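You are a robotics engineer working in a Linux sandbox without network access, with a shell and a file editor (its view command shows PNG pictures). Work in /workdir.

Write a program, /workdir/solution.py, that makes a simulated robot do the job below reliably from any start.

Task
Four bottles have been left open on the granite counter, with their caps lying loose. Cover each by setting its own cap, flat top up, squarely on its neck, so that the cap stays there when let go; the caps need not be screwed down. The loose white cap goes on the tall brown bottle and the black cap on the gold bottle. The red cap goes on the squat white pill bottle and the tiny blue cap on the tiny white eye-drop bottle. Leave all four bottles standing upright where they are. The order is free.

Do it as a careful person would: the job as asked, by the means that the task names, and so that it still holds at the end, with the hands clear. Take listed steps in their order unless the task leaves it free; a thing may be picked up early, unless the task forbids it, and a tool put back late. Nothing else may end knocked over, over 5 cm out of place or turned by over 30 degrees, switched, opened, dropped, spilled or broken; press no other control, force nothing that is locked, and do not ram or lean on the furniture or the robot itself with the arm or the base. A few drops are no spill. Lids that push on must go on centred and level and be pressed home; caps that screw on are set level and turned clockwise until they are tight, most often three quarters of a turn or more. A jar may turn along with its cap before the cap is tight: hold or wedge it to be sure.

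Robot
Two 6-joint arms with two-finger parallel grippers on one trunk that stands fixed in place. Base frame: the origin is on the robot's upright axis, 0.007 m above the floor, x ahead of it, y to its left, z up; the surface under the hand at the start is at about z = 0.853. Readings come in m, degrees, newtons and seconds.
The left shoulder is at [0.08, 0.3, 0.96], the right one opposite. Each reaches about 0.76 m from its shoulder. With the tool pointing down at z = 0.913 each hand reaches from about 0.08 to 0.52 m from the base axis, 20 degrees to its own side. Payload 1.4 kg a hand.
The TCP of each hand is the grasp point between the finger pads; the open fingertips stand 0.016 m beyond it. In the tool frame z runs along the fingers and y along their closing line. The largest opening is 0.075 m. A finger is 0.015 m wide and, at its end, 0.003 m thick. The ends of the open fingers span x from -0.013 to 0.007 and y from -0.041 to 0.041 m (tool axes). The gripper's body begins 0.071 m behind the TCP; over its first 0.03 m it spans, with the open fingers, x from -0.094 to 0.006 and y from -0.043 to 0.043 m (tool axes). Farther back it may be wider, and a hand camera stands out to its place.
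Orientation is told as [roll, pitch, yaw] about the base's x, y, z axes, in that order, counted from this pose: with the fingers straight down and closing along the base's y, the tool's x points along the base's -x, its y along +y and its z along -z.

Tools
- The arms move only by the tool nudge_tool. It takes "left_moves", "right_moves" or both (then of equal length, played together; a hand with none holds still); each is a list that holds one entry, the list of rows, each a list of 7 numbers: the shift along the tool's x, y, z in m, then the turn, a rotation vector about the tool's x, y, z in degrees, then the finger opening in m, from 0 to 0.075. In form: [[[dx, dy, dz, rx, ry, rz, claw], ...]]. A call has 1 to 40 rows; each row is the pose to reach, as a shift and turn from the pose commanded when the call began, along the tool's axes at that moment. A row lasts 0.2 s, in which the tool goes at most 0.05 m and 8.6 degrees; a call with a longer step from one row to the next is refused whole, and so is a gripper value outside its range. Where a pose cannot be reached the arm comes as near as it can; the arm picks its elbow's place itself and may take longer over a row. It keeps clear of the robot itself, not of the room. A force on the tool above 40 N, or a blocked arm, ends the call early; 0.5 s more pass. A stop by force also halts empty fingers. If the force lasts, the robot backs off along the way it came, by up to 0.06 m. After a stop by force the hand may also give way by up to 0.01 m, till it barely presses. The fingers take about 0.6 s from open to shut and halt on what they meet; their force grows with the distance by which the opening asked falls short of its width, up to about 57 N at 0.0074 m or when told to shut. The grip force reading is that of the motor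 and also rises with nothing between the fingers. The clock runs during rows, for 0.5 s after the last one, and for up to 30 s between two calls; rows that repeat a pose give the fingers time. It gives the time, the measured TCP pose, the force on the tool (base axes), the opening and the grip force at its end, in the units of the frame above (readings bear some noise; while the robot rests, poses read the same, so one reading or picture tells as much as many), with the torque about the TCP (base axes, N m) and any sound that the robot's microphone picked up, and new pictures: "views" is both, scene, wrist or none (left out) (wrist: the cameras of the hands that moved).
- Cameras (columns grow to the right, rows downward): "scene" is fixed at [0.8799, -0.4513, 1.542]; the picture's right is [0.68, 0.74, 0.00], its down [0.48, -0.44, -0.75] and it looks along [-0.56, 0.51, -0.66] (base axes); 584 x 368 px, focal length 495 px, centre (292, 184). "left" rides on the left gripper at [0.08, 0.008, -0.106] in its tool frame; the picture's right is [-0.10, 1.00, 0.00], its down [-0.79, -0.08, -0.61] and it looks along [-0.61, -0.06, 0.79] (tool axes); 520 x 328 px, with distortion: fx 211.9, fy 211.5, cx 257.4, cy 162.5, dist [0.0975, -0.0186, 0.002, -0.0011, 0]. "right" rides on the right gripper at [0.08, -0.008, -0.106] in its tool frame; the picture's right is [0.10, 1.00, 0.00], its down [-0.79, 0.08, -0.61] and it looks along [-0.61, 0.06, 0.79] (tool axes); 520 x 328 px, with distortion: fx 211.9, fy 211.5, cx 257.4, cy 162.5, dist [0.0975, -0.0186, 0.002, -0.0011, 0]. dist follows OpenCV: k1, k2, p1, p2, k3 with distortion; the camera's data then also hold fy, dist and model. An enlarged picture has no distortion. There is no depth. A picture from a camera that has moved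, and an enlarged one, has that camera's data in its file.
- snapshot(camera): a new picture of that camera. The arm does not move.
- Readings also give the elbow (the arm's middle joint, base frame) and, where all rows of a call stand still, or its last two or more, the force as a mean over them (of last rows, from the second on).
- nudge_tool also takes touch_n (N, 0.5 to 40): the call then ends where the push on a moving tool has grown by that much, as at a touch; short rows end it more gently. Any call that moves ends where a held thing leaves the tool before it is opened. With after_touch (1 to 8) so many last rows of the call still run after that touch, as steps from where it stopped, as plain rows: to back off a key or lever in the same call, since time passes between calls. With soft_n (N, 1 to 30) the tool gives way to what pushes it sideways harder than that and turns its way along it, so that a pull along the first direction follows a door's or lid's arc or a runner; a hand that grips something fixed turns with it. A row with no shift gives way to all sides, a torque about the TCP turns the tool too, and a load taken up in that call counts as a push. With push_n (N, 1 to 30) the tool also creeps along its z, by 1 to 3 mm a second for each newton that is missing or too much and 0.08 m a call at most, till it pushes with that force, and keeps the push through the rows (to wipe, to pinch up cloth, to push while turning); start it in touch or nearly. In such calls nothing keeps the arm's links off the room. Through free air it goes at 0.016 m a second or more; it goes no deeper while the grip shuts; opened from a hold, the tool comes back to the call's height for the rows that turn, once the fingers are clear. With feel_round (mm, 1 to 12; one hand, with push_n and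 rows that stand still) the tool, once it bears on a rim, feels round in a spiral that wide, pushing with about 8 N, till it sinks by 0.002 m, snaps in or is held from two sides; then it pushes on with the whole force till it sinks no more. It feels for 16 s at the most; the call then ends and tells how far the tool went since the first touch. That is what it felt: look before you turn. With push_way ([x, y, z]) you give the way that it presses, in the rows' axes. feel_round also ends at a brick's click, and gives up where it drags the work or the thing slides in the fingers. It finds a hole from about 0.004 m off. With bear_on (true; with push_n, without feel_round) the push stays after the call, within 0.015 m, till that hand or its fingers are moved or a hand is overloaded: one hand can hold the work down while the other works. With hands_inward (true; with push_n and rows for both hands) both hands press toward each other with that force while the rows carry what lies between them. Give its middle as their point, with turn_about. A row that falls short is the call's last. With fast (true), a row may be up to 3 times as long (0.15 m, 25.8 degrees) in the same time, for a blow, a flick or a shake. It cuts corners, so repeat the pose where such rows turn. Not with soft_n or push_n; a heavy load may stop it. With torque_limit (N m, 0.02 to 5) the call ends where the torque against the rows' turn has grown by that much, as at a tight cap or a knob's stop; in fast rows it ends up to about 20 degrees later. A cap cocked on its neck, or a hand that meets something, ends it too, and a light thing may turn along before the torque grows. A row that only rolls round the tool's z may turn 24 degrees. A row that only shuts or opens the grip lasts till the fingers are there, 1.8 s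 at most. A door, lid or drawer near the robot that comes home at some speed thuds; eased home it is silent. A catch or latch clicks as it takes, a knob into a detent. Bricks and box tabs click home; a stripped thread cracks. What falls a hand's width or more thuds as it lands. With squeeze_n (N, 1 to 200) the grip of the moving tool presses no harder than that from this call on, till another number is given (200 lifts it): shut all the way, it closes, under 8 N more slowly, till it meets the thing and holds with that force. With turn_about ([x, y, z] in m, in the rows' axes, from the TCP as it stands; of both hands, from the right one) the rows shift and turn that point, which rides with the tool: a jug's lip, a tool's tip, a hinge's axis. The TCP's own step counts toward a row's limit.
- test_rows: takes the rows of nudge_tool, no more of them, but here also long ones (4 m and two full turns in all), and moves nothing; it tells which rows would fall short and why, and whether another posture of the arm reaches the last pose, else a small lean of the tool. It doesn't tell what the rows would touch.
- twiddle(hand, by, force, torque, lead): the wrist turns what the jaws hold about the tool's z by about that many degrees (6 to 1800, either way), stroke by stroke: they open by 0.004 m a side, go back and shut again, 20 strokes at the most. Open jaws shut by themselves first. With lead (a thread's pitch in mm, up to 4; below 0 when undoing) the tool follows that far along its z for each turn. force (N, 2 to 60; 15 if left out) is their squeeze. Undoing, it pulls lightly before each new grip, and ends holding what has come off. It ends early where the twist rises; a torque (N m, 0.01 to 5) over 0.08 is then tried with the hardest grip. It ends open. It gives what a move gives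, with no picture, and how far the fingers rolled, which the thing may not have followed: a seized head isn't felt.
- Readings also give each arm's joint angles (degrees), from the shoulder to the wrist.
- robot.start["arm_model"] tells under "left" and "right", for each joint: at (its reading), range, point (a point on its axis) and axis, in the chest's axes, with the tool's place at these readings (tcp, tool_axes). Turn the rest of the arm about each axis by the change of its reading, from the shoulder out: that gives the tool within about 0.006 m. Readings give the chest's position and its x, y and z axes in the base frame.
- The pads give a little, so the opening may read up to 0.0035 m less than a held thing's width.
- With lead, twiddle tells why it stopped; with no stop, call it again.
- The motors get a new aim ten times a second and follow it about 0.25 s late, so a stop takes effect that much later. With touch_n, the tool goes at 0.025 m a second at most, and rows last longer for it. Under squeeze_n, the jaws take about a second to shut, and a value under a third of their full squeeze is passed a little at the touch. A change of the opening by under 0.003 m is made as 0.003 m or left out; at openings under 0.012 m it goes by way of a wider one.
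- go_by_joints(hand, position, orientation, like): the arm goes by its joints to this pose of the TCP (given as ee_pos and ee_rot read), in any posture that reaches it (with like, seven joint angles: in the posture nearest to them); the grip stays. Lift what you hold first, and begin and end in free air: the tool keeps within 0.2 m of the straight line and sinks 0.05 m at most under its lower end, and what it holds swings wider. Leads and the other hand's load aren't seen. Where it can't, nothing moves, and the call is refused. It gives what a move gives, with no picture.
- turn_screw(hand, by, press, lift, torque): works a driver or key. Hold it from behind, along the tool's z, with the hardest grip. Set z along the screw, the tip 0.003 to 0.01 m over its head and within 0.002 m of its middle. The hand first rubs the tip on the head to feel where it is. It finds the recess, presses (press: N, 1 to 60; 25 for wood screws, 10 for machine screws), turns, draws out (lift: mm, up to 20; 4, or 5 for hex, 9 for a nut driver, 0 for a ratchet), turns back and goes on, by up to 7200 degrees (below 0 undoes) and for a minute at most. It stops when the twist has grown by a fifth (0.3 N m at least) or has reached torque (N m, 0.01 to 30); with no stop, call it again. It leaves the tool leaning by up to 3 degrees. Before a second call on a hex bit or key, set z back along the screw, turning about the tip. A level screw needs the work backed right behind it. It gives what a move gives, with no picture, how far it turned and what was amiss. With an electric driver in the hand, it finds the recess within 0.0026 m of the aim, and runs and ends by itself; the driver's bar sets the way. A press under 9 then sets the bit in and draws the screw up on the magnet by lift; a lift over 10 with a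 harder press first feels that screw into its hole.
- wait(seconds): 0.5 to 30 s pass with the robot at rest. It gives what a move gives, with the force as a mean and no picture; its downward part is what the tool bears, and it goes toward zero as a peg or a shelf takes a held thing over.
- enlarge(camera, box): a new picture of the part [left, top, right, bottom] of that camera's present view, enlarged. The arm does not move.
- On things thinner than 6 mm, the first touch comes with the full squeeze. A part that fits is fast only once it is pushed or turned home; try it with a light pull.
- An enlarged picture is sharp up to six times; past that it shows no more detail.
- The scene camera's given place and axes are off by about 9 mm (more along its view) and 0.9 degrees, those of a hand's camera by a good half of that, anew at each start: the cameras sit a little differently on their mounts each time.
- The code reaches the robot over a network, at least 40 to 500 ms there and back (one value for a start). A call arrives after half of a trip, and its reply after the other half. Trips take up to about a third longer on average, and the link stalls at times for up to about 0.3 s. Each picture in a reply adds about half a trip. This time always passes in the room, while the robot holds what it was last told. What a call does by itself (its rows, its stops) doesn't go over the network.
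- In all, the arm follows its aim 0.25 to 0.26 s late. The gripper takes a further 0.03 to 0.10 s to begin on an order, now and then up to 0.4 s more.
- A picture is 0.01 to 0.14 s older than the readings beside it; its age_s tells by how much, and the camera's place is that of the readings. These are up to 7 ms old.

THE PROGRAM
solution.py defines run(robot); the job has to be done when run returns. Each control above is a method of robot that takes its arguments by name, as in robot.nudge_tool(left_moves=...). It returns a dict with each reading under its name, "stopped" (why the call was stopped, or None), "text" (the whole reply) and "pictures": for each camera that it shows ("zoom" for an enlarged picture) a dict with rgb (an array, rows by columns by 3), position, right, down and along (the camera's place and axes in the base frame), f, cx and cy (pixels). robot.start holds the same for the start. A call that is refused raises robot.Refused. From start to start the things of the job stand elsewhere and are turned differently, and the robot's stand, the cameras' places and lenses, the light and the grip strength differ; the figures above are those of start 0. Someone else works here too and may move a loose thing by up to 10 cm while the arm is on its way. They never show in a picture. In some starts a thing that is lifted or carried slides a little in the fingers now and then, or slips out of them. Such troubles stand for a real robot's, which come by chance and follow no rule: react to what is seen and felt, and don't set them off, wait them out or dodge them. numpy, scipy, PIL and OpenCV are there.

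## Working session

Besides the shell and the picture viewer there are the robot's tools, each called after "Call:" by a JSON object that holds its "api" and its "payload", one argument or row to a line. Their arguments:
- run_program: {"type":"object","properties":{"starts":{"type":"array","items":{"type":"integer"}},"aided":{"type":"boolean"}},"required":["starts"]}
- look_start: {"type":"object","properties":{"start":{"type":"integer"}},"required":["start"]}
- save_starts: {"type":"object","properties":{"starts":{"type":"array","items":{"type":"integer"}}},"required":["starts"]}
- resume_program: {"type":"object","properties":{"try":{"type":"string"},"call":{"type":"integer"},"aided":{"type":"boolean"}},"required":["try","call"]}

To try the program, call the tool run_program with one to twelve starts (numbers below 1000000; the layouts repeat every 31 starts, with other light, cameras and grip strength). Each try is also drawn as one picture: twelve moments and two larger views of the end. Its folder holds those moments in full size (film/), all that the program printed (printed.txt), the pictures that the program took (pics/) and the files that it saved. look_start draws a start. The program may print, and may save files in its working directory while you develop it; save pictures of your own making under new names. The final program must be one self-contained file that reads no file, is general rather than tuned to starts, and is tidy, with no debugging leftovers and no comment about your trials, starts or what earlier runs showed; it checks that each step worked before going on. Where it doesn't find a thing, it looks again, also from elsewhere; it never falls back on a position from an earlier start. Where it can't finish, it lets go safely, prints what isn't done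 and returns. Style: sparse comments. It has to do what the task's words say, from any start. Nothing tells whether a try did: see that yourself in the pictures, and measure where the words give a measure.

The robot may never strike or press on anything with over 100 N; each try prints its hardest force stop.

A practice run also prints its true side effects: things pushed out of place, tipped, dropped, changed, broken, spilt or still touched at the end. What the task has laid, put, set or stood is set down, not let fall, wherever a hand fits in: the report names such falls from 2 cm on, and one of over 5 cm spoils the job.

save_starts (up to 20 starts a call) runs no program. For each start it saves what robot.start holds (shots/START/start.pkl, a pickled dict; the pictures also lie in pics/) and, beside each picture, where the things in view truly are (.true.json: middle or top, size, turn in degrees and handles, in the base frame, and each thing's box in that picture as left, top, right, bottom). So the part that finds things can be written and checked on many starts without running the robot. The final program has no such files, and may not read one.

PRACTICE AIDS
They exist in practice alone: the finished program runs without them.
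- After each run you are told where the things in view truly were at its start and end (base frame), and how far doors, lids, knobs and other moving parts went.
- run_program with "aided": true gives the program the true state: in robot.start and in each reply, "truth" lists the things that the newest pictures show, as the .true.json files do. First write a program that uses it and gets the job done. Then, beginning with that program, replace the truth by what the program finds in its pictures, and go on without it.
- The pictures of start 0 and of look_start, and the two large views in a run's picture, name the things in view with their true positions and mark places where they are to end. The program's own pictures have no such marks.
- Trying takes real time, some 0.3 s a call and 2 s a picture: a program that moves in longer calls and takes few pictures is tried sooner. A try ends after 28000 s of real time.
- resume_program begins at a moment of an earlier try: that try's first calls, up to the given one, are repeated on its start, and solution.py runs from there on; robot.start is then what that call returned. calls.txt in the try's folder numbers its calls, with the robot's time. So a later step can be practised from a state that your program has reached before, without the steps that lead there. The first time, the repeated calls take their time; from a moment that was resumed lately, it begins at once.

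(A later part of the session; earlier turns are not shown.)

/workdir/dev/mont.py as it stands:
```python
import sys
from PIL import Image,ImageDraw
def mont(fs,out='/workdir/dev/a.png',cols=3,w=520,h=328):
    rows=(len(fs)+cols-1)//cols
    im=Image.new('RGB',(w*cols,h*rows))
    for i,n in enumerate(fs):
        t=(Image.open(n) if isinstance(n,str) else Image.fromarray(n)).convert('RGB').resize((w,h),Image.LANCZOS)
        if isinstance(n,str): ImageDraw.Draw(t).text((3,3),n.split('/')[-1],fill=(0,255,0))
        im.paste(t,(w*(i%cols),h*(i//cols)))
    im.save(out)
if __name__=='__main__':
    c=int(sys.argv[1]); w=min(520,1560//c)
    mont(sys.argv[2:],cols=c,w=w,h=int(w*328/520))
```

```bash
cd /workdir; cat dev/src/70_plan.py; cat dev/rec.py
```

```text
# ---------------------------------------------------------------- planning

def parked(hand):
    return Pose.tilted((0.28, 0.34 * hand.side, 1.12), 30, -10 * hand.side).moved(hand.shift, hand.lean)


def bearing(hand, point):
    x, y, _ = point - arm_base(hand.side)
    return np.degrees(np.arctan2(y, x))


def jaw_room(cap):
    return 2 * cap.radius + 22 * MM


def grasp_pose(cap, tilt, heading):
    """The pads span the cap's wall, and the fingertips end just above what it rests on."""
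    axes = Pose.tilted(cap.origin, tilt, heading).axes
    place = cap.origin - axes @ PAD_POINT
    place[2] = cap.origin[2] + 3 * MM - axes[2] @ TIP_CORNER
    return Pose(place, axes)


def hover_pose(load, bottle, gap, axes):
    """The tool pose, turned least from these axes, that holds a cap level over a bottle."""
    axes = turn_onto(axes @ load.axis, bottle.axis) @ axes
    return Pose(bottle.origin + gap * bottle.axis - axes @ load.origin, axes)


def strain(leeway_left, gap):
    """How unwelcome a pose is, by its distance from joint limits and from things."""
    cost = 10 * ramp(leeway_left, 9, 0) ** 2 + 25 * ramp(gap, ROOMY, 0) ** 3
    return cost + HOPELESS * (leeway_left < 1 or gap < 4 * MM)


def best_heading(counter, hand, target, pose_at, opening, load=None):
    options = []
    for swing in range(-84, 85, 7):
        pose = pose_at(bearing(hand, target.origin) + swing)
        room = min(hand.leeway(pose.moved(rise * UP)) for rise in (0, 10 * MM))
        gap = counter.clearance(pose, opening, load, [target.shape]) if room > 1 else 0
        blind = gap <= 0 or not counter.exposed(pose.points(hand.mount) + 0.02 * UP, target)
        options.append((strain(room, gap) + (swing / 40) ** 2 + 6 * blind, pose))
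    return min(options, key=lambda option: option[0])


def plan_pick(counter, hand, cap, tilt):
    return best_heading(counter, hand, cap, lambda heading: grasp_pose(cap, tilt, heading),
                        jaw_room(cap.shape))


def plan_place(counter, hand, load, target):
    tilt = degrees_between(load.axis, -UP)

    def pose_at(heading):
        return hover_pose(load, target, 0, Pose.tilted(target.origin, tilt, heading).axes)

    cost, pose = best_heading(counter, hand, target, pose_at, jaw_room(load.shape), load)
    if target.shape in BOTTLES:
        cost += ((tilt - 28) / (14 if tilt > 28 else 3)) ** 2
    return cost, pose


def plan_transfer(counter, hands, cap, bottle):
    """The easiest way from cap to bottle, with a stop on the counter if need be: cost, hand, grasp."""
    options = []
    for hand, tilt in itertools.product(hands, (2, 10, 18, *range(26, 67, 4))):
        cost, grasp = plan_pick(counter, hand, cap, tilt)
        onward = plan_place(counter, hand, grasp.inverse().carry(cap), bottle)[0] if cost < HOPELESS else cost
        options.append((cost + min(onward, REGRASP), hand, grasp))
    return min(options, key=lambda option: option[0])


def plan_set_down(counter, hands, hand):
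    """A clear spot near the counter's edge, from which the held cap can go on to its bottle."""
    (corner, inward), shape = counter.edge, hand.load.shape
    bottle, options = counter.things.get(BOTTLE_OF[shape]), []
    for offset, depth in itertools.product(np.arange(-0.36, 0.37, 0.06), (0.06, 0.11)):
        spot = resting(shape, corner + depth * inward + offset * np.cross(UP, inward))
        cost, pose = plan_place(counter, hand, hand.load, spot)
        onward = plan_transfer(counter, hands, spot, bottle)[0] if bottle and cost < 10 else HOPELESS
        options.append((cost + onward, spot, pose))
    return min(options, key=lambda option: option[0])[1:]


def within_reach(hand, pose):
    """The pose, tilted outward as far as the arm needs to get there."""
    hinge = spin(np.radians(bearing(hand, pose.place)) * UP)[:, 1]
    options = [pose.moved(0, spin(-np.radians(more) * hinge)) for more in range(0, 46, 3)]
    return max(options, key=lambda option: min(hand.leeway(option), 3))


def plan_route(counter, hand, goal):
    """Waypoints to the goal: up, across and down, no higher than it takes to keep clear."""
    start, options = hand.pose, []

    def gap(pose):
        return counter.clearance(pose, hand.width, hand.load)

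    enough = min(35 * MM, gap(start) - 2 * MM, gap(goal) - 2 * MM)
    lowest = min(start.place[2], goal.place[2])
    for height in np.arange(lowest, max(lowest, SAFE_Z) + 0.03, 0.025):
        raised = [within_reach(hand, end.moved((height - end.place[2]) * UP)) if height > end.place[2]
                  else end for end in (start, goal)]
        legs = [start, *raised, goal]
        worst = min(gap(pose) for a, b in zip(legs, legs[1:]) for pose in a.steps_to(b, 0.015))
        options.append((worst, legs[1:]))
        if worst >= enough:
            break
    return max(options, key=lambda option: option[0])[1]


def plan_witness(counter, witness, hand, bottle):
    """A pose from which the free hand's camera sees the bottle from the working hand's side."""
    ahead = unit((bottle.origin - hand.eye) * (1, 1, 0))
    arm = np.linspace(arm_base(hand.side), bottle.origin, 20)
    arm = np.r_[arm, hand.pose.points(PALM)][:, :2]
    options = []
    for angle, away, tilt in itertools.product(range(30, 111, 8), (0.2, 0.26, 0.34), (35, 50)):
        way = spin(-np.radians(angle) * witness.side * UP) @ ahead
        place = np.append((bottle.origin - away * way)[:2], SAFE_Z)
        pose = Pose.tilted(place, tilt, np.degrees(np.arctan2(way[1], way[0])))
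        eye = pose.points(witness.mount)
        inward = counter.inward(np.array([eye, place])).max()
        apart = min(length(arm - point[:2]).min() for point in (eye, place))
        if witness.leeway(pose) > 3 and inward < 0.17 and apart > 0.15:
            screened = not counter.exposed(eye, bottle)
            cost = ((angle - 85) / 30) ** 2 + 8 * away + len(counter.screens(eye, bottle)) + 5 * screened
            options.append((cost, pose))
    return min(options, key=lambda option: option[0], default=(0, parked(witness)))[1]


"""dev-only: logs what sol does"""
import sys,time,pickle,traceback; sys.path.insert(0,'/workdir/dev')
import sol
from sol import *
np.set_printoptions(precision=1,suppress=True,linewidth=200)
TN=['peroxide','fish oil','pain relief','eye drops']
NAME={}
for n,(c,b) in zip(TN,PAIRS): NAME[b]=n;NAME[c]=n+' cap'
class S: clock=0;T={};calls=0;locs=[];views=[];data=[];f=None;last=None;held=[]
def log(*a):
    if S.f is None: S.f=open('log.txt','w')
    print('%5.1f c%d'%(S.clock,S.calls),*a,file=S.f,flush=True)
def mm(v): return np.round(np.array(v)*1000,1)
def lean(a): return np.round(np.degrees(a[:2]),1)
class Rec:
    def __init__(s,robot):
        s.rb=robot;s.start=robot.start;s.Refused=robot.Refused;s.upd(robot.start)
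    def upd(s,r):
        S.clock=r.get('clock',S.clock)
        for t in r.get('truth',[]):
            if t['name'] not in NAME.values(): continue
            o=S.T.get(t['name']);S.T[t['name']]=t
            if o and t['name'] not in S.held and (length(np.array(o['centre'])-t['centre'])>.0015 or abs(o['tilt']-t['tilt'])>1): log('TRUTH moved',t['name'],mm(np.array(t['centre'])-o['centre']),t['tilt'])
    def __getattr__(s,n):
        def f(**k):
            S.calls+=1
            r=getattr(s.rb,n)(**k);s.upd(r)
            if n!='enlarge':
                S.last=r
                for l in r['text'].split('\n'):
                    if not l.startswith(('clock','left_','right_','chest')) and 'joints allow' not in l: log('TEXT',l[:200])
            return r
        return f
_locate=sol.locate
def pack(t): return ('solid',t.corners) if isinstance(t,Solid) else t and (NAME[t.shape],t.origin,t.axis,t.support)
def locate2(views,guess,radius,sway,others,slack,need):
    t=_locate(views,guess,radius,sway,others,slack,-1)
    S.locs.append(dict(views=[(S.ids[id(v.rgb)],v.eye,v.axes,v.f,v.centre) for v in views],guess=pack(guess),radius=radius,sway=sway,others=[pack(o) for o in others],slack=slack,res=pack(t),truth=dict(S.T),caller=sys._getframe(1).f_code.co_name))
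    log('  L%d'%(len(S.locs)-1),'+'.join(S.views[S.ids[id(v.rgb)]][1] for v in views),guess.shape.name,'r%.0f d%.0f'%(radius*1000,views[0].depth(guess.origin)*1000),mm(t.origin-guess.origin),lean(t.axis),'s%.2f'%t.support,'' if t.support>need else 'MISS')
    return t if t.support>need else None
S.ids={}
def shot(r,s,*a):
    S.ids[id(r.rgb)]=len(S.views);S.views.append((cv2.imencode('.png',r.rgb.astype(np.uint8))[1],s.name))
sol.locate=locate2
def wrap(obj,name,before=None,after=None):
    f=getattr(obj,name)
    def g(*a,**k):
        if before: before(*a,**k)
        r=f(*a,**k)
        if after: after(r,*a,**k)
        return r
    setattr(obj,name,g)
wrap(Camera,'shoot',after=shot)
def true_mid(sh):
    t=S.T.get(NAME[sh])
    if not t: return np.full(3,np.nan)
    return np.array(t['centre'])+(sh.focus-(sh.low+sh.high)/2)*UP
def rpy(P): return Rotation.from_matrix(P.axes*(-1,1,-1)).as_euler('xyz',degrees=True)
wrap(Counter,'enter',after=lambda r,s,t:log('ENTER',t.shape.name,mm(t.origin),np.round(t.axis*100).astype(int),'s%.2f'%t.support,'err',mm(s.things[t.shape].middle-true_mid(t.shape))))
wrap(Hand,'register',after=lambda r,s,*a:log('     reg',r,mm(s.shift),Rotation.from_matrix(s.lean).as_rotvec(degrees=True)))
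wrap(Hand,'calibrate',after=lambda r,s:log('mount',s.name,mm(s.mount)))
wrap(Hand,'follow',after=lambda r,s,p,*a,**k:log('follow',s.name,[int(x.place[2]*1000) for x in p[:-1]],mm(p[-1].place),rpy(p[-1]),'err',mm(s.pose.place-p[-1].place),'w%.1f'%(s.width*1000)))
wrap(Hand,'settle',after=lambda r,s,p,*a,**k:log('settle',s.name,mm(p.place),rpy(p),'lee %.1f'%s.leeway(p),'err',mm(s.pose.place-p.place),'jl',str(np.round(100*(posture(s.side,s.aim)[0]-posture(s.side,s.read)[0])).astype(int)),'w%.1f'%(s.width*1000)))
wrap(Hand,'creep',before=lambda s,*d:setattr(S,'c0',S.calls),after=lambda r,s,m,g:log('creep',mm(g),'->',mm(s.cap.origin-m),'n',S.calls-S.c0,'lee %.1f'%s.leeway(s.pose),'w%.1f'%(s.width*1000)))
wrap(Job,'survey',before=lambda s:log('SURVEY'),after=lambda r,s:log('SURVEYED missing',[x.name for x in s.missing(BOTTLES+CAPS)]))
wrap(Job,'pick',before=lambda s,h,c,g:log('PICK',c.shape.name,h.name,rpy(g)))
wrap(Job,'seat',before=lambda s,*a:setattr(S,'g0',S.ng),after=lambda r,s,h,b:(log('SEATED',b.shape.name,S.ng-S.g0),print(h.load.shape.name,S.ng-S.g0,end='; ')))
sol.print=lambda *a:(log('PRINT',*a),print(*a))
S.ng=0
wrap(Job,'gauge',before=lambda *a:setattr(S,'ng',S.ng+1))
wrap(sol,'plan_transfer',after=lambda r,c,h,cap,b:log('PLAN',cap.shape.name,'%.1f'%r[0],r[1].name,rpy(r[2])))
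def true_rel(b):
    c,t=S.T.get(NAME[b.shape]+' cap'),S.T.get(NAME[b.shape])
    return (mm(np.array(c['centre'])-t['centre']-(.008-b.shape.low/2)*UP),c['tilt'],t['tilt']) if c and t else ()
wrap(Job,'gauge',after=lambda r,s,h,b:log('GAUGE',mm(r.origin-b.origin),lean(r.axis),'s%.2f'%r.support,'load',mm(h.load.origin),'%.0f'%degrees_between(h.load.axis,-UP),'true',*true_rel(b)))
wrap(Job,'set_down',before=lambda s,h:(log('SETDOWN'),print('SETDOWN',end='; ')))
wrap(Hand,'play',before=lambda s,*a,**k:s.load and setattr(S,'held',[NAME[s.load.shape]]))
wrap(Job,'survey',after=lambda r,s:setattr(S,'held',[NAME[h.load.shape] for h in s.hands if h.load]))
def main(robot,fn):
    t0=time.process_time()
    try: fn(Rec(robot))
    except Exception: log(traceback.format_exc());print(traceback.format_exc()[-300:])
    log('cpu',time.process_time()-t0)
    pickle.dump(dict(locs=S.locs,views=S.views,data=S.data),open('log.pkl','wb'))
```

```bash
cd /workdir; cat dev/src/80_job.py
```

```text
# ---------------------------------------------------------------- the job

class Job:
    def __init__(self, robot):
        self.robot = robot
        self.scene = Camera(robot, "scene")
        self.hands = [Hand(robot, "left", 1), Hand(robot, "right", -1)]
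        self.cameras = [self.scene, *self.hands]
        self.counter = Counter()
        self.setbacks = dict.fromkeys(CAPS, 0)
        self.handled, self.approaches = set(), 0

    def travel(self, hand, goal):
        hand.follow(plan_route(self.counter, hand, within_reach(hand, goal)))

    def park(self):
        for hand in sorted(self.hands, key=lambda hand: self.counter.inward(hand.pose.place)):
            if length(hand.pose.place - parked(hand).place) > 0.03:
                self.travel(hand, parked(hand))

    def prepare(self):
        counter, scene = self.counter, self.scene
        for hand in self.hands:
            hand.follow([hand.pose.moved((-0.02, 0, 0.11)), parked(hand)])
            hand.calibrate()
        sightings = []
        for seen in counter.scan(scene, BOTTLES + CAPS):
            if seen.support > PLAIN:
                sightings.append(seen)
                counter.enter(counter.grounded(scene, seen))
        for seen in scene.level(sightings):
            counter.enter(counter.grounded(scene, seen))
        if sightings:
            counter.edge = find_counter_edge(scene.shoot(0, 1), counter.others())

    def missing(self, shapes):
        held = [hand.load.shape for hand in self.hands if hand.load]
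        return [shape for shape in shapes if shape not in [*held, *self.counter.things]]

    def take_bearings(self, camera, target, count=3):
        """Fix the pose of a camera that has moved by the things round a target, bottles first."""
        def distance(thing):
            return length((thing.origin - target.origin)[:2])

        if camera.doubt_at(target.origin) < 4 * MM:
            return
        marks = sorted(self.counter.others(target.shape), key=lambda t: distance(t) + 0.15 * (t.shape in CAPS))
        for thing in marks[:count + 2]:
            if count:
                count -= self.counter.confirm(camera, thing, 1.5 * MM + 0.015 * distance(thing))

    def borne_out(self, thing, cameras):
        for camera in cameras:
            self.take_bearings(camera, thing, 2)
            if self.counter.confirm(camera, thing):
                return True
        return False

    def refresh(self, shape):
        """Keep a thing on the counter in mind only if some camera still sees it there."""
        counter = self.counter
        known = counter.things.pop(shape, None)
        if not known or known.origin[2] > resting_height(known) + 25 * MM:
            return
        seen = counter.sight(self.scene, known, 12 * MM)
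        if seen and seen.support > PLAIN:
            counter.enter(counter.grounded(self.scene, seen))
        elif seen and self.scene.register(seen, known, 0) or self.borne_out(known, self.hands):
            counter.enter(known)

    def lookouts(self):
        """The cameras where they are, and then the hands' cameras at other places."""
        yield from self.cameras
        for (y, heading), hand in itertools.product(((0.1, 5), (0.5, -35)), self.hands):
            self.travel(hand, Pose.tilted((0.33, y * hand.side, 1.12), 20, heading * hand.side))
            yield hand
            self.park()

    def hunt(self, shapes):
        """Look for whichever of the shapes are missing. A doubtful find needs a second camera."""
        counter = self.counter
        middle = Thing(None, counter.edge[0] + 0.1 * counter.edge[1])
        for camera in self.lookouts() if self.missing(shapes) else ():
            self.take_bearings(camera, middle, 4)
            for seen in counter.scan(camera, self.missing(shapes)):
                thing = counter.grounded(camera, seen)
                if seen.support > PLAIN or self.borne_out(thing, [c for c in self.cameras if c is not camera]):
                    counter.enter(thing)
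            if not self.missing(shapes):
                break
        self.park()

    def survey(self):
        """Draw back, check that all is where it was, and look for what is not."""
        things = self.counter.things
        self.park()
        for shape in BOTTLES + CAPS:
            self.refresh(shape)
        self.hunt(BOTTLES)
        for cap in self.missing(CAPS):
            if BOTTLE_OF[cap] in things and cap in self.handled:
                self.inspect(cap, things[BOTTLE_OF[cap]])
        self.hunt(CAPS)

    def inspect(self, shape, bottle):
        """Note how a loose cap sits on its bottle, if it is there."""
        guess = Thing(shape, bottle.origin - SEAT_DEPTH * UP)
        views = self.neck_views(bottle, guess)
        for sway, need in ((3, 0.6), (15, 0.45)):
            cap = self.cap_in(views, guess, sway, need)
            if cap:
                return self.counter.enter(cap)

    def neck_views(self, bottle, cap):
        """Pictures of a neck and the cap over it, each placed by the neck as it shows it."""
        views, middle = [], (cap.middle + bottle.middle) / 2
        for camera in sorted(self.cameras, key=lambda camera: length(camera.eye - middle)):
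            if camera.covers(middle):
                radius = 7 * MM + 2 * camera.doubt_at(middle)
                view = camera.close_up(middle, length(cap.middle - middle) + 1.2 * cap.shape.span + radius)
                screens = [cap, *self.counter.screens(view.eye, bottle)]
                neck = locate([view], bottle, radius, 2, screens, max(radius, 0.03 * view.depth(middle)), 0.4)
                if neck:
                    views.append(view.anchored(neck, bottle))
                    camera.register(neck, bottle, 0.3 * MM)
        return views

    def cap_in(self, views, guess, sway, need):
        screens = {thing for view in views for thing in self.counter.screens(view.eye, guess)
                   if thing.shape is not BOTTLE_OF[guess.shape]}
        nearest = min(self.hands, key=lambda hand: length(hand.pose.place - guess.origin))
        radius = (4 + 0.6 * sway) * MM
        return views and locate(views, guess, radius, sway, [*screens, *nearest.solids()], 3 * MM, need)

    def gauge(self, hand, bottle):
        """The held cap's pose over the bottle. It may have slid in the fingers."""
        views = self.neck_views(bottle, hand.cap)
        for sway, need in ((5, 0.55), (15, 0.4)):
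            cap = self.cap_in(views, hand.cap, sway, need)
            if cap:
                hand.load = hand.pose.inverse().carry(cap)
                return cap
        raise Trouble(f"the {hand.load.shape.name} is not seen over the {bottle.shape.name}")

    def check_way(self, hand, things):
        """Make sure that none of these has been moved since the way was planned."""
        for thing in things:
            if not self.borne_out(thing, sorted(self.cameras, key=lambda c: c not in (self.scene, hand))):
                raise Trouble(f"the {thing.shape.name} is not seen where it was")

    def bottles_near(self, *points):
        return [thing for thing in self.counter.others(*CAPS)
                if length((np.array(points) - thing.origin)[:, :2]).min() < 0.2]

    def home_in(self, hand, target):
        """Fix the hand's pose by its target; where that is hidden, another camera has to see it."""
        self.take_bearings(hand, target, 1)
        if not self.counter.confirm(hand, target, 0.5 * MM):
            self.check_way(hand, [target])

    def stand_off(self, hand, pose, target):
        x, y, _ = np.cross(pose.axes[:, 1], UP)
        place = pose.place - 0.1 * np.array([x, y, 0])
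        self.travel(hand, Pose.tilted((*place[:2], SAFE_Z), 32, np.degrees(np.arctan2(y, x))))
        self.take_bearings(hand, target)
        self.check_way(hand, self.bottles_near(place, pose.place))

    def pick(self, hand, cap, grasp):
        shape = cap.shape
        hand.opening = jaw_room(shape)
        self.take_bearings(hand, cap, 2)
        self.stand_off(hand, grasp, cap)
        for rise in (0.12, 0.06):
            self.travel(hand, grasp.moved(rise * UP))
            self.home_in(hand, cap)
        hand.settle(within_reach(hand, grasp.moved(0.022 * UP)))
        self.home_in(hand, cap)
        hand.settle(grasp.moved(3 * MM * UP))
        for _ in range(4):
            if length(hand.pose.place - grasp.place) > 1.8 * MM:
                hand.settle(grasp)
        if length(hand.pose.place - grasp.place) > 5 * MM:
            raise Trouble(f"the fingers did not get down round the {shape.name}")
        hand.grip(0, squeeze_n=SQUEEZE)
        if not hand.spans(shape):
            hand.grip(jaw_room(shape))
            raise Trouble(f"the fingers did not close on the {shape.name}")
        load = hand.pose.inverse().carry(self.counter.things.pop(shape))
        hand.load = Thing(shape, load.origin * (1, 0, 1), load.axis * (1, 0, 1))
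        self.handled.add(shape)
        hand.follow([within_reach(hand, grasp.moved(0.03 * UP))], 0.012)

    def approach(self, hand, bottle, pose):
        witness = self.hands[hand is self.hands[0]]
        self.check_way(hand, self.bottles_near(hand.pose.place, pose.place))
        self.travel(hand, pose.moved(0.035 * UP))
        self.home_in(hand, bottle)
        witness.opening = WIDE_OPEN
        self.travel(witness, plan_witness(self.counter, witness, hand, bottle))
        self.take_bearings(witness, bottle, 1)
        self.gauge(hand, bottle)
        level = hover_pose(hand.load, bottle, 10 * MM, pose.axes)
        if length(level.twist_to(pose)[3:]) > np.radians(10):
            raise Trouble(f"the {hand.load.shape.name} has turned in the fingers")
        hand.settle(level)

    def seat(self, hand, bottle):
        """Line the cap up and lower it, again and again, until it is seen all the way on the neck."""
        axes = hand.pose.axes
        for _ in range(25):
            cap = self.gauge(hand, bottle)
            *aside, gap = cap.origin - bottle.origin
            if sunk(cap, bottle, 0.8 * SEAT_DEPTH):
                return
            if sunk(cap, bottle, 1.5 * MM):
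                hand.creep(bottle.origin, MM - SEAT_DEPTH)
                continue
            hand.ease_up(bottle.origin[2] + 1.5 * MM)
            if length(aside) > 4 * MM or degrees_between(cap.axis, UP) > 3.5:
                hand.settle(hover_pose(hand.load, bottle, 7 * MM, axes))
            else:
                hand.creep(bottle.origin, 4 * MM if gap > 6 * MM else -3 * MM)
        raise Trouble(f"the {cap.shape.name} would not go over the neck")

    def let_go(self, hand):
        shape, hand.load = hand.load.shape, None
        hand.grip(jaw_room(shape))
        hand.follow([within_reach(hand, hand.pose.moved(0.035 * UP))], 0.008)

    def set_down(self, hand):
        spot, pose = plan_set_down(self.counter, self.hands, hand)
        self.stand_off(hand, pose, spot)
        self.travel(hand, pose.moved(0.04 * UP))
        self.take_bearings(hand, spot, 2)
        hand.settle(pose.moved(6 * MM * UP))
        hand.creep(hand.cap.origin, -12 * MM)
        self.let_go(hand)

    def next_pick(self):
        things = self.counter.things
        plans = [(*plan_transfer(self.counter, self.hands, things[cap], things[bottle]), things[cap])
                 for cap, bottle in PAIRS
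                 if cap in things and bottle in things and not self.counter.capped(cap)]
        plans = [(cost + 15 * self.setbacks[cap.shape], hand, cap, grasp) for cost, hand, grasp, cap in plans]
        cost, *choice = min(plans, key=lambda plan: plan[0], default=[HOPELESS])
        return choice if cost < HOPELESS else None

    def advance(self):
        """Take one cap as far as it will go; False when nothing is left that can be done."""
        self.survey()
        hand = next((hand for hand in self.hands if hand.load), None)
        if not hand:
            choice = self.next_pick()
            if not choice:
                return False
            hand, cap, grasp = choice
            self.setbacks[cap.shape] += 1
            self.pick(hand, cap, grasp)
            self.approaches = 0
        bottle = self.counter.things.get(BOTTLE_OF[hand.load.shape])
        cost, pose = plan_place(self.counter, hand, hand.load, bottle) if bottle else (HOPELESS, None)
        self.approaches += 1
        if cost > REGRASP or self.approaches > 3:
            self.set_down(hand)
        else:
            self.approach(hand, bottle, pose)
            self.seat(hand, bottle)
            self.let_go(hand)
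        return True

    def attempt(self, step, *arguments):
        try:
            return step(*arguments)
        except (Trouble, self.robot.Refused) as trouble:
            print(f"Setback: {trouble}.")
            return True

    def work(self):
        self.attempt(self.prepare)
        for _ in range(24):
            if not self.attempt(self.advance):
                break
        for hand in self.hands:
            if hand.load:
                self.attempt(self.set_down, hand)
        self.attempt(self.park)
        for cap, bottle in PAIRS:
            if not self.counter.capped(cap):
                print(f"Not done: the {cap.name} is not seen on the {bottle.name}.")


def run(robot):
    Job(robot).work()
```

```bash
cd /workdir; cat dev/build.sh dev/tr.sh dev/tools.py dev/plan_test.py; (cd dev; ./build.sh || sh build.sh)
```

```text
#!/bin/bash
cd /workdir; cat dev/src/*.py > dev/sol.py
#!/bin/bash
# tr.sh run n-th-trouble lines-before
awk -v N=$2 -v B=${3:-14} '{l[NR]=$0} /PRINT/{c++; if(c==N){for(i=NR-B;i<=NR;i++)print l[i]; exit}}' /workdir/runs/$1/log.txt | cut -c1-165
import sys,pickle,glob; sys.path.insert(0,'/workdir/dev')
from sol import *
import sol
from mont import mont
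np.set_printoptions(precision=2,suppress=True,linewidth=200)
TN=['peroxide','fish oil','pain relief','eye drops']
SH={}
for n,(c,b) in zip(TN,PAIRS): SH[n]=b;SH[n+' cap']=c
def true_thing(T,n):
    t=T[n];p=np.array(t['centre']);s=SH[n]
    p[2]+= -.008 if 'cap' in n else -s.low/2
    return Thing(s,p)
def draw(view,things,scale=2,crop=None,flip=False,text=None,edges=False):
    im=cv2.resize(np.clip(view.rgb,0,255).astype(np.uint8),None,fx=scale,fy=scale,interpolation=cv2.INTER_CUBIC)
    for t in things:
        if t is None: continue
        P,_,pl,ex=t.outline(view.eye,5*view.depth(t.origin)/view.f,[o for o in things if o is not t and o is not None])
        for u,e in zip(view.project(P),ex):
            cv2.circle(im,tuple(int(v) for v in np.clip(np.round(((u+.5)*scale-.5)*16),-1e6,1e6)),16,(0,255,0) if e>.6 else (0,255,255),-1,cv2.LINE_AA,4)
    if crop:
        t=things[0];u=view.project(t.middle)*scale;r=crop*t.shape.span*view.f/view.depth(t.origin)*scale
        im=cv2.getRectSubPix(im,(int(2*r),int(2*r)),tuple(map(float,u)))
    if flip: im=np.ascontiguousarray(im[::-1,::-1])
    if text: cv2.putText(im,text,(4,int(im.shape[0]*.07)+4),0,im.shape[1]/800+.15,(255,0,255),1+im.shape[1]//400)
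    return im
_logs={}
def load(run):
    if run not in _logs: _logs[run]=pickle.load(open(f'/workdir/runs/{run}/log.pkl','rb'))
    return _logs[run]
def unpack(p): return p and (Thing(SH[p[0]],*p[1:]) if p[0]!='solid' else Solid(p[1]))
def getloc(run,i):
    D=load(run);l=dict(D['locs'][i])
    if 'view' in l:
        v=D['views'][l['view']];l['views']=[View(cv2.imdecode(v[1],1),*v[2:6])];l['cams']=[v[6]]
    else:
        l['cams']=[D['views'][v[0]][1] for v in l['views']];l['views']=[View(cv2.imdecode(D['views'][v[0]][0],1),*v[1:]) for v in l['views']]
    l['view'],l['cam']=l['views'][0],l['cams'][0]
    l['guess'],l['res']=unpack(l['guess']),unpack(l['res']);l['others']=[unpack(o) for o in l['others']]
    return l
def drawloc(l,res=None,crop=1.7,text='',size=390):
    v=l['view'];t=res or l['res'];u=v.project(t.middle);r=crop*t.shape.span*v.f/v.depth(t.origin) if crop else 170
    if not crop: u=v.size/2
    k=size/(2*r);sg=1 if l['cam']=='scene' else -1
    M=np.c_[np.eye(2)*k*sg,size/2-k*sg*u]
    im=cv2.warpAffine((255*(v.rgb/255)**.7).astype(np.uint8),M,(size,size),flags=cv2.INTER_CUBIC)
    P,_,pl,ex=t.outline(v.eye,9/k*v.depth(t.origin)/v.f,l['others'])
    for q,e in zip(v.project(P)*k*sg+M[:,2],ex):
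        cv2.circle(im,tuple(int(x) for x in np.clip(np.round(q*16),-1e6,1e6)),14,(0,255,0) if e>.6 else (0,255,255),-1,cv2.LINE_AA,4)
    cv2.putText(im,text+' %.2f'%t.support,(4,16),0,.5,(255,0,255),2)
    return im
def show(items,cols=4,crop=1.7):
    size=min(390,1560//cols)
    mont([drawloc(dict(l,view=v,cam=c),crop=crop,text=f'{r[9:]}:{i}',size=size) for r,i in items for l in [getloc(r,i)] for v,c in zip(l['views'],l['cams'])],cols=cols,w=size,h=size)
from tools import *
import os,time;os.chdir('/workdir')
from lay import truth
class R: pass
for s in map(int,sys.argv[1:]):
    r=R();r.start=pickle.load(open(f'shots/{s}/start.pkl','rb'));T=truth(s)
    job=Job(r);C=job.counter
    if len([n for n in SH if n in T])<8: print(s,'partial');continue
    for n in SH: C.things[SH[n]]=resting(SH[n],true_thing(T,n).middle)
    for h in job.hands: h.shift=np.array([0,0,COUNTER_Z-T['peroxide']['foot_top_z'][0]])
    a=np.radians(T['fish oil cap']['yaw']);inw=np.array([np.cos(a),np.sin(a),0])
    C.edge=(C.things[SH['fish oil cap']].origin-.062*inw,inw)
    t0=time.time();o=[]
    for c,b in PAIRS:
        cost,h,g=plan_transfer(C,job.hands,C.things[c],C.things[b])
        tilt=round(degrees_between(g.axes[:,2],-UP));load=g.inverse().carry(C.things[c]);p=plan_place(C,h,load,C.things[b])[1]
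        o.append('%s%d c%4.1f gap%2.0f/%2.0f lee%2.0f'%(h.name[0],tilt,cost,C.clearance(g,jaw_room(c),None,[c])*1000,C.clearance(p,jaw_room(c),load,[b])*1000,h.leeway(p)))
    print('%2d'%s,' | '.join(o),round(time.time()-t0,1))
```

Call:
{"api": "run_program", "payload": {
  "starts": [1,3,6,7,13,29],
  "aided": true
}}

```text
start 1: the program ran to its end; ended at 410 s after 489 calls; force stops 0; side effects: none; picture: runs/016_start1/film.png
truly, at the start (base frame, m): eye drops cap middle [0.532, 0.188, 0.876], turned -5.0 degrees; eye drops middle [0.586, 0.064, 0.897], turned -122.0 degrees; pain relief cap middle [0.519, 0.028, 0.876], turned -5.0 degrees; pain relief middle [0.682, 0.156, 0.904], turned 118.0 degrees; fish oil cap middle [0.496, -0.13, 0.876], turned -5.0 degrees; fish oil middle [0.585, -0.164, 0.919], turned -179.0 degrees; peroxide cap middle [0.501, -0.311, 0.876], turned -5.0 degrees; peroxide middle [0.665, -0.27, 0.942], turned -78.0 degrees; makeup brush middle [0.729, -0.35, 0.879], turned 80.0 degrees; third oak chest top drawer middle [0.679, -0.432, 0.759], slid to 0.0 (shut 0.0, open 0.42); first oak chest top drawer middle [0.746, 0.375, 0.759], slid to 0.0 (shut 0.0, open 0.42); calcium tablet middle [0.7, -0.55, 0.875], turned -5.0 degrees; pill dish middle [0.713, -0.54, 0.873], turned -5.0 degrees; toothbrush middle [0.759, 0.139, 0.878], turned 83.0 degrees; ring dish middle [0.75, -0.091, 0.878], turned -5.0 degrees; calcium tablet middle [0.724, -0.552, 0.875], turned 35.0 degrees
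truly, at the end (base frame, m): eye drops cap middle [0.588, 0.063, 0.924], turned -15.0 degrees; eye drops middle [0.588, 0.063, 0.897], turned -122.0 degrees; pain relief cap middle [0.519, 0.028, 0.876], turned -5.0 degrees; pain relief middle [0.682, 0.156, 0.904], turned 118.0 degrees; fish oil cap middle [0.585, -0.164, 0.969], turned 6.0 degrees; fish oil middle [0.585, -0.164, 0.919], turned -179.0 degrees; peroxide cap middle [0.664, -0.27, 1.014], turned -1.0 degrees; peroxide middle [0.664, -0.27, 0.942], turned -78.0 degrees
truly, parts that move: third oak chest top drawer slides from 0 (shut) to 420 (open) mm: 0 at the start, 0 to 0 on the way, 0 at the end; first oak chest top drawer slides from 0 (shut) to 420 (open) mm: 0 at the start, 0 to 0 on the way, 0 at the end; blue tuesday lid turns from 0 (shut) to 115 (open) degrees: -0 at the start, -0 to -0 on the way, -0 at the end; third oak chest third drawer slides from 0 (shut) to 420 (open) mm: 0 at the start, 0 to 0 on the way, 0 at the end; second oak cupboard drawer slides from 0 (shut) to 420 (open) mm: 0 at the start, 0 to 0 on the way, 0 at the end; watch band link turns from -30 (shut) to 30 (open) degrees: -0 at the start, -0 to -0 on the way, -0 at the end; watch band link turns from -30 (shut) to 30 (open) degrees: 0 at the start, 0 to 0 on the way, 0 at the end; watch band link turns from -30 (shut) to 30 (open) degrees: 0 at the start, 0 to 0 on the way, 0 at the end
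black cap 4; blue cap 4; white cap 4; Setback: the eye-drop bottle is not seen where it was.
Setback: the eye-drop bottle is not seen where it was.
Setback: the eye-drop bottle is not seen where it was.
Setback: the eye-drop bottle is not seen where it was.
Setback: the eye-drop bottle is not seen where it was.
Setback: the eye-drop bottle is not seen where it was.
Setback: the eye-drop bottle is not seen where it was.
Not done: the red cap is not seen on the pill bottle.

start 3: the program ran to its end; ended at 479 s after 489 calls; force stops 0; side effects: none; picture: runs/016_start3/film.png
truly, at the start (base frame, m): eye drops cap middle [0.488, 0.259, 0.876], turned -2.0 degrees; eye drops middle [0.664, 0.201, 0.897], turned -112.0 degrees; pain relief cap middle [0.482, 0.099, 0.876], turned -2.0 degrees; pain relief middle [0.652, 0.11, 0.905], turned 1.0 degrees; fish oil cap middle [0.466, -0.061, 0.876], turned -2.0 degrees; fish oil middle [0.47, 0.005, 0.92], turned 160.0 degrees; peroxide cap middle [0.479, -0.241, 0.876], turned -2.0 degrees; peroxide middle [0.544, -0.115, 0.942], turned -116.0 degrees; toothbrush middle [0.717, 0.22, 0.878], turned 86.0 degrees; night guard middle [0.728, 0.361, 0.873], turned 18.0 degrees; first oak chest top drawer middle [0.693, 0.456, 0.76], slid to 0.0 (shut 0.0, open 0.42); third oak chest top drawer middle [0.663, -0.354, 0.76], slid to 0.0 (shut 0.0, open 0.42); gold ring middle [0.722, 0.09, 0.871], turned -2.0 degrees; second oak cupboard drawer middle [0.676, 0.051, 0.745], slid to 0.0 (shut 0.0, open 0.42); electric toothbrush middle [0.747, 0.509, 0.971], turned -92.0 degrees; yellow sponge middle [0.808, 0.262, 0.884]
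truly, at the end (base frame, m): eye drops cap middle [0.659, 0.203, 0.925], turned -5.0 degrees; eye drops middle [0.659, 0.203, 0.897], turned -110.0 degrees; pain relief cap middle [0.65, 0.111, 0.94], turned 22.0 degrees; pain relief middle [0.65, 0.111, 0.905], turned 1.0 degrees; fish oil cap middle [0.469, 0.006, 0.97], turned -10.0 degrees; fish oil middle [0.469, 0.006, 0.92], turned 160.0 degrees; peroxide cap middle [0.544, -0.114, 1.015], turned 10.0 degrees; peroxide middle [0.544, -0.114, 0.942], turned -116.0 degrees
truly, parts that move: first oak chest top drawer slides from 0 (shut) to 420 (open) mm: 0 at the start, 0 to 0 on the way, 0 at the end; third oak chest top drawer slides from 0 (shut) to 420 (open) mm: 0 at the start, 0 to 0 on the way, 0 at the end; second oak cupboard drawer slides from 0 (shut) to 420 (open) mm: 0 at the start, 0 to 0 on the way, 0 at the end; watch band link turns from -30 (shut) to 30 (open) degrees: -0 at the start, -0 to -0 on the way, -0 at the end; watch band link turns from -30 (shut) to 30 (open) degrees: 0 at the start, 0 to 0 on the way, 0 at the end; watch band link turns from -30 (shut) to 30 (open) degrees: 0 at the start, 0 to 0 on the way, 0 at the end; watch band link turns from -30 (shut) to 30 (open) degrees: 0 at the start, 0 to 0 on the way, 0 at the end; blue tuesday lid turns from 0 (shut) to 115 (open) degrees: -0 at the start, -0 to -0 on the way, -0 at the end
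white cap 4; blue cap 6; red cap 4; black cap 5;

start 6: the program ran to its end; ended at 535 s after 483 calls; force stops 0; side effects: none; picture: runs/016_start6/film.png
truly, at the start (base frame, m): eye drops cap middle [0.493, 0.296, 0.864], turned 5.0 degrees; eye drops middle [0.544, 0.414, 0.885], turned -92.0 degrees; pain relief cap middle [0.508, 0.137, 0.864], turned 5.0 degrees; pain relief middle [0.478, 0.193, 0.892], turned -142.0 degrees; fish oil cap middle [0.513, -0.024, 0.864], turned 5.0 degrees; fish oil middle [0.512, 0.069, 0.907], turned 67.0 degrees; peroxide cap middle [0.55, -0.201, 0.864], turned 5.0 degrees; peroxide middle [0.619, -0.091, 0.93], turned -36.0 degrees; hand soap middle [0.431, 0.879, 0.907], turned -85.0 degrees; third oak chest top drawer middle [0.746, -0.289, 0.747], slid to 0.0 (shut 0.0, open 0.42); makeup brush middle [0.781, -0.2, 0.867], turned 90.0 degrees; pill dish middle [0.798, -0.389, 0.861], turned 5.0 degrees; first oak chest top drawer middle [0.671, 0.518, 0.747], slid to 0.0 (shut 0.0, open 0.42); electric toothbrush middle [0.718, 0.578, 0.959], turned -85.0 degrees
truly, at the end (base frame, m): eye drops cap middle [0.543, 0.412, 0.912], turned 26.0 degrees; eye drops middle [0.543, 0.412, 0.885], turned -93.0 degrees; pain relief cap middle [0.508, 0.137, 0.864], turned 5.0 degrees; pain relief middle [0.478, 0.193, 0.892], turned -142.0 degrees; fish oil cap middle [0.509, 0.067, 0.957], turned 5.0 degrees; fish oil middle [0.509, 0.067, 0.907], turned 67.0 degrees; peroxide cap middle [0.618, -0.091, 1.003], turned 15.0 degrees; peroxide middle [0.618, -0.091, 0.93], turned -37.0 degrees
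truly, parts that move: third oak chest top drawer slides from 0 (shut) to 420 (open) mm: 0 at the start, 0 to 0 on the way, 0 at the end; first oak chest top drawer slides from 0 (shut) to 420 (open) mm: 0 at the start, 0 to 0 on the way, 0 at the end; second oak cupboard drawer slides from 0 (shut) to 420 (open) mm: 0 at the start, 0 to 0 on the way, 0 at the end; toothbrush button slides from 0 (shut) to 3 (open) mm: -0 at the start, -0 to -0 on the way, -0 at the end; watch band link turns from -30 (shut) to 30 (open) degrees: -0 at the start, -0 to -0 on the way, -0 at the end; blue monday lid turns from 0 (shut) to 115 (open) degrees: -0 at the start, -0 to -0 on the way, -0 at the end; blue tuesday lid turns from 0 (shut) to 115 (open) degrees: -0 at the start, -0 to -0 on the way, -0 at the end; watch band link turns from -30 (shut) to 30 (open) degrees: -0 at the start, -0 to -0 on the way, -0 at the end
blue cap 4; black cap 3; Setback: the gold bottle is not seen where it was.
white cap 4; Setback: the eye-drop bottle is not seen where it was.
Setback: the eye-drop bottle is not seen where it was.
Setback: the eye-drop bottle is not seen where it was.
Setback: the eye-drop bottle is not seen where it was.
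Setback: the eye-drop bottle is not seen where it was.
Setback: the eye-drop bottle is not seen where it was.
Not done: the red cap is not seen on the pill bottle.

start 7: the program ran to its end; ended at 1294 s after 972 calls; force stops 0; side effects: fish oil/cap is still touched; picture: runs/016_start7/film.png
truly, at the start (base frame, m): eye drops cap middle [0.444, 0.306, 0.871], turned 5.0 degrees; eye drops middle [0.457, 0.366, 0.892], turned 44.0 degrees; pain relief cap middle [0.458, 0.147, 0.871], turned 5.0 degrees; pain relief middle [0.524, 0.146, 0.9], turned -48.0 degrees; fish oil cap middle [0.463, -0.013, 0.871], turned 5.0 degrees; fish oil middle [0.597, -0.014, 0.915], turned -6.0 degrees; peroxide cap middle [0.5, -0.191, 0.871], turned 5.0 degrees; peroxide middle [0.588, -0.133, 0.937], turned 3.0 degrees; toothbrush middle [0.675, 0.298, 0.873], turned 93.0 degrees; night guard middle [0.668, 0.438, 0.868], turned 25.0 degrees; third oak chest top drawer middle [0.696, -0.278, 0.755], slid to 0.0 (shut 0.0, open 0.42); gold ring middle [0.697, 0.169, 0.866], turned 5.0 degrees; second oak cupboard drawer middle [0.657, 0.125, 0.74], slid to 0.0 (shut 0.0, open 0.42); makeup brush middle [0.731, -0.189, 0.874], turned 90.0 degrees; first oak chest top drawer middle [0.621, 0.528, 0.755], slid to 0.0 (shut 0.0, open 0.42); yellow sponge middle [0.761, 0.351, 0.878]
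truly, at the end (base frame, m): eye drops cap middle [0.454, 0.367, 0.92], turned -40.0 degrees; eye drops middle [0.454, 0.367, 0.892], turned 44.0 degrees; pain relief cap middle [0.522, 0.146, 0.935], turned -6.0 degrees; pain relief middle [0.522, 0.146, 0.9], turned -48.0 degrees; fish oil cap middle [0.286, 0.34, 1.104], turned 22.0 degrees; fish oil middle [0.597, -0.014, 0.915], turned -6.0 degrees; peroxide cap middle [0.586, -0.134, 1.01], turned 11.0 degrees; peroxide middle [0.586, -0.134, 0.937], turned 3.0 degrees
truly, parts that move: third oak chest top drawer slides from 0 (shut) to 420 (open) mm: 0 at the start, 0 to 0 on the way, 0 at the end; second oak cupboard drawer slides from 0 (shut) to 420 (open) mm: 0 at the start, 0 to 0 on the way, 0 at the end; first oak chest top drawer slides from 0 (shut) to 420 (open) mm: 0 at the start, 0 to 0 on the way, 0 at the end; third oak chest third drawer slides from 0 (shut) to 420 (open) mm: 0 at the start, 0 to 0 on the way, 0 at the end; blue sunday lid turns from 0 (shut) to 115 (open) degrees: -0 at the start, -0 to -0 on the way, -0 at the end; watch band link turns from -30 (shut) to 30 (open) degrees: -0 at the start, -0 to -0 on the way, -0 at the end; watch band link turns from -30 (shut) to 30 (open) degrees: 0 at the start, 0 to 0 on the way, 0 at the end; watch band link turns from -30 (shut) to 30 (open) degrees: 0 at the start, 0 to 0 on the way, 0 at the end
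red cap 11; Setback: the pill bottle is not seen where it was.
blue cap 4; white cap 4; Setback: the pill bottle is not seen where it was.
Setback: the pill bottle is not seen where it was.
Setback: the pill bottle is not seen where it was.
SETDOWN; Setback: the pill bottle is not seen where it was.
SETDOWN; Setback: the pill bottle is not seen where it was.
SETDOWN; Setback: the pill bottle is not seen where it was.
SETDOWN; Setback: the pill bottle is not seen where it was.
SETDOWN; Setback: the pill bottle is not seen where it was.
SETDOWN; Setback: the pill bottle is not seen where it was.
SETDOWN; Setback: the pill bottle is not seen where it was.
SETDOWN; Setback: the pill bottle is not seen where it was.
SETDOWN; Setback: the pill bottle is not seen where it was.
SETDOWN; Setback: the pill bottle is not seen where it was.
SETDOWN; Setback: the pill bottle is not seen where it was.
SETDOWN; Setback: the pill bottle is not seen where it was.
SETDOWN; Setback: the pill bottle is not seen where it was.
SETDOWN; Setback: the pill bottle is not seen where it was.
SETDOWN; Setback: the pill bottle is not seen where it was.
SETDOWN; Setback: the pill bottle is not seen where it was.
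SETDOWN; Setback: the pill bottle is not seen where it was.
SETDOWN; Setback: the eye-drop bottle is not seen where it was.
Not done: the black cap is not seen on the gold bottle.

start 13: the program ran to its end; ended at 1016 s after 1070 calls; force stops 0; side effects: none; picture: runs/016_start13/film.png
truly, at the start (base frame, m): eye drops cap middle [0.447, 0.301, 0.866], turned 6.0 degrees; eye drops middle [0.629, 0.188, 0.887], turned 19.0 degrees; pain relief cap middle [0.464, 0.142, 0.866], turned 6.0 degrees; pain relief middle [0.43, 0.203, 0.894], turned -85.0 degrees; fish oil cap middle [0.47, -0.018, 0.866], turned 6.0 degrees; fish oil middle [0.573, -0.004, 0.909], turned -30.0 degrees; peroxide cap middle [0.508, -0.195, 0.866], turned 6.0 degrees; peroxide middle [0.636, -0.105, 0.932], turned -117.0 degrees; toothbrush middle [0.679, 0.295, 0.868], turned 94.0 degrees; night guard middle [0.671, 0.435, 0.863], turned 26.0 degrees; third oak chest top drawer middle [0.705, -0.281, 0.749], slid to 0.0 (shut 0.0, open 0.42); first oak chest top drawer middle [0.623, 0.525, 0.749], slid to 0.0 (shut 0.0, open 0.42); second oak cupboard drawer middle [0.663, 0.122, 0.734], slid to 0.0 (shut 0.0, open 0.42); makeup brush middle [0.739, -0.192, 0.869], turned 91.0 degrees; ring dish middle [0.712, 0.067, 0.868], turned 6.0 degrees; electric toothbrush middle [0.67, 0.585, 0.961], turned -84.0 degrees
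truly, at the end (base frame, m): eye drops cap middle [0.629, 0.188, 0.914], turned -12.0 degrees; eye drops middle [0.629, 0.188, 0.887], turned 19.0 degrees; pain relief cap middle [0.464, 0.142, 0.866], turned 6.0 degrees; pain relief middle [0.43, 0.203, 0.894], turned -85.0 degrees; fish oil cap middle [0.43, 0.458, 0.866], turned 70.0 degrees; fish oil middle [0.573, -0.004, 0.909], turned -30.0 degrees; peroxide cap middle [0.637, -0.105, 1.004], turned 12.0 degrees; peroxide middle [0.637, -0.105, 0.932], turned -118.0 degrees
truly, parts that move: third oak chest top drawer slides from 0 (shut) to 420 (open) mm: 0 at the start, 0 to 0 on the way, 0 at the end; first oak chest top drawer slides from 0 (shut) to 420 (open) mm: 0 at the start, 0 to 0 on the way, 0 at the end; second oak cupboard drawer slides from 0 (shut) to 420 (open) mm: 0 at the start, 0 to 0 on the way, 0 at the end; third oak chest third drawer slides from 0 (shut) to 420 (open) mm: 0 at the start, 0 to 0 on the way, 0 at the end; watch band link turns from -30 (shut) to 30 (open) degrees: 0 at the start, 0 to 0 on the way, 0 at the end; first oak chest third drawer slides from 0 (shut) to 420 (open) mm: 0 at the start, 0 to 0 on the way, 0 at the end; watch band link turns from -30 (shut) to 30 (open) degrees: 0 at the start, 0 to 0 on the way, 0 at the end; watch band link turns from -30 (shut) to 30 (open) degrees: 0 at the start, 0 to 0 on the way, 0 at the end
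blue cap 4; Setback: the eye-drop bottle is not seen where it was.
Setback: the eye-drop bottle is not seen where it was.
Setback: the eye-drop bottle is not seen where it was.
SETDOWN; white cap 4; Setback: the eye-drop bottle is not seen where it was.
Setback: the brown bottle is not seen where it was.
Setback: the eye-drop bottle is not seen where it was.
Setback: the eye-drop bottle is not seen where it was.
SETDOWN; Setback: the eye-drop bottle is not seen where it was.
Setback: the brown bottle is not seen where it was.
Setback: the eye-drop bottle is not seen where it was.
Setback: the eye-drop bottle is not seen where it was.
SETDOWN; Setback: the eye-drop bottle is not seen where it was.
Setback: the brown bottle is not seen where it was.
Setback: the eye-drop bottle is not seen where it was.
Setback: the eye-drop bottle is not seen where it was.
SETDOWN; Setback: the eye-drop bottle is not seen where it was.
Setback: the brown bottle is not seen where it was.
Setback: the eye-drop bottle is not seen where it was.
SETDOWN; Not done: the black cap is not seen on the gold bottle.
Not done: the red cap is not seen on the pill bottle.

start 29: the program ran to its end; ended at 561 s after 490 calls; force stops 0; side effects: none; picture: runs/016_start29/film.png
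truly, at the start (base frame, m): eye drops cap middle [0.49, 0.291, 0.859], turned 1.0 degrees; eye drops middle [0.527, 0.352, 0.88], turned 128.0 degrees; pain relief cap middle [0.494, 0.131, 0.859], turned 1.0 degrees; pain relief middle [0.558, 0.105, 0.888], turned 23.0 degrees; fish oil cap middle [0.487, -0.029, 0.859], turned 1.0 degrees; fish oil middle [0.671, -0.08, 0.903], turned -5.0 degrees; peroxide cap middle [0.511, -0.209, 0.859], turned 1.0 degrees; peroxide middle [0.576, -0.085, 0.925], turned -155.0 degrees; third oak chest top drawer middle [0.701, -0.31, 0.742], slid to 0.0 (shut 0.0, open 0.42); makeup brush middle [0.742, -0.224, 0.862], turned 86.0 degrees; hand soap middle [0.469, 0.876, 0.903], turned -89.0 degrees; first oak chest top drawer middle [0.683, 0.5, 0.742], slid to 0.0 (shut 0.0, open 0.42); third oak chest third drawer middle [0.697, -0.31, 0.589], slid to 0.0 (shut 0.0, open 0.42); electric toothbrush middle [0.734, 0.556, 0.954], turned -89.0 degrees; comb middle [0.739, -0.564, 0.854], turned 93.0 degrees; blue sunday lid middle [0.818, -0.193, 0.877], turned to -0.0 degrees (shut 0.0, open 115.0)
truly, at the end (base frame, m): eye drops cap middle [0.49, 0.291, 0.859], turned 1.0 degrees; eye drops middle [0.527, 0.352, 0.88], turned 128.0 degrees; pain relief cap middle [0.556, 0.106, 0.923], turned 1.0 degrees; pain relief middle [0.556, 0.106, 0.888], turned 23.0 degrees; fish oil cap middle [0.487, -0.029, 0.859], turned 1.0 degrees; fish oil middle [0.671, -0.08, 0.903], turned -5.0 degrees; peroxide cap middle [0.49, -0.305, 0.859], turned -10.0 degrees; peroxide middle [0.576, -0.085, 0.925], turned -155.0 degrees
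truly, parts that move: third oak chest top drawer slides from 0 (shut) to 420 (open) mm: 0 at the start, 0 to 0 on the way, 0 at the end; first oak chest top drawer slides from 0 (shut) to 420 (open) mm: 0 at the start, 0 to 0 on the way, 0 at the end; third oak chest third drawer slides from 0 (shut) to 420 (open) mm: 0 at the start, 0 to 0 on the way, 0 at the end; blue sunday lid turns from 0 (shut) to 115 (open) degrees: -0 at the start, -0 to -0 on the way, -0 at the end; second oak cupboard drawer slides from 0 (shut) to 420 (open) mm: 0 at the start, 0 to 0 on the way, 0 at the end; watch band link turns from -30 (shut) to 30 (open) degrees: -0 at the start, -0 to -0 on the way, -0 at the end; watch band link turns from -30 (shut) to 30 (open) degrees: 0 at the start, 0 to 0 on the way, 0 at the end; watch band link turns from -30 (shut) to 30 (open) degrees: 0 at the start, 0 to 0 on the way, 0 at the end
red cap 4; Setback: the pill bottle is not seen where it was.
Setback: the pill bottle is not seen where it was.
Setback: the pill bottle is not seen where it was.
Setback: the pill bottle is not seen where it was.
SETDOWN; Setback: the pill bottle is not seen where it was.
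Setback: the pill bottle is not seen where it was.
Setback: the pill bottle is not seen where it was.
Setback: the pill bottle is not seen where it was.
Setback: the pill bottle is not seen where it was.
Setback: the pill bottle is not seen where it was.
Setback: the pill bottle is not seen where it was.
Setback: the pill bottle is not seen where it was.
Setback: the pill bottle is not seen where it was.
Setback: the pill bottle is not seen where it was.
Setback: the pill bottle is not seen where it was.
Setback: the pill bottle is not seen where it was.
Not done: the white cap is not seen on the brown bottle.
Not done: the black cap is not seen on the gold bottle.
Not done: the blue cap is not seen on the eye-drop bottle.
```

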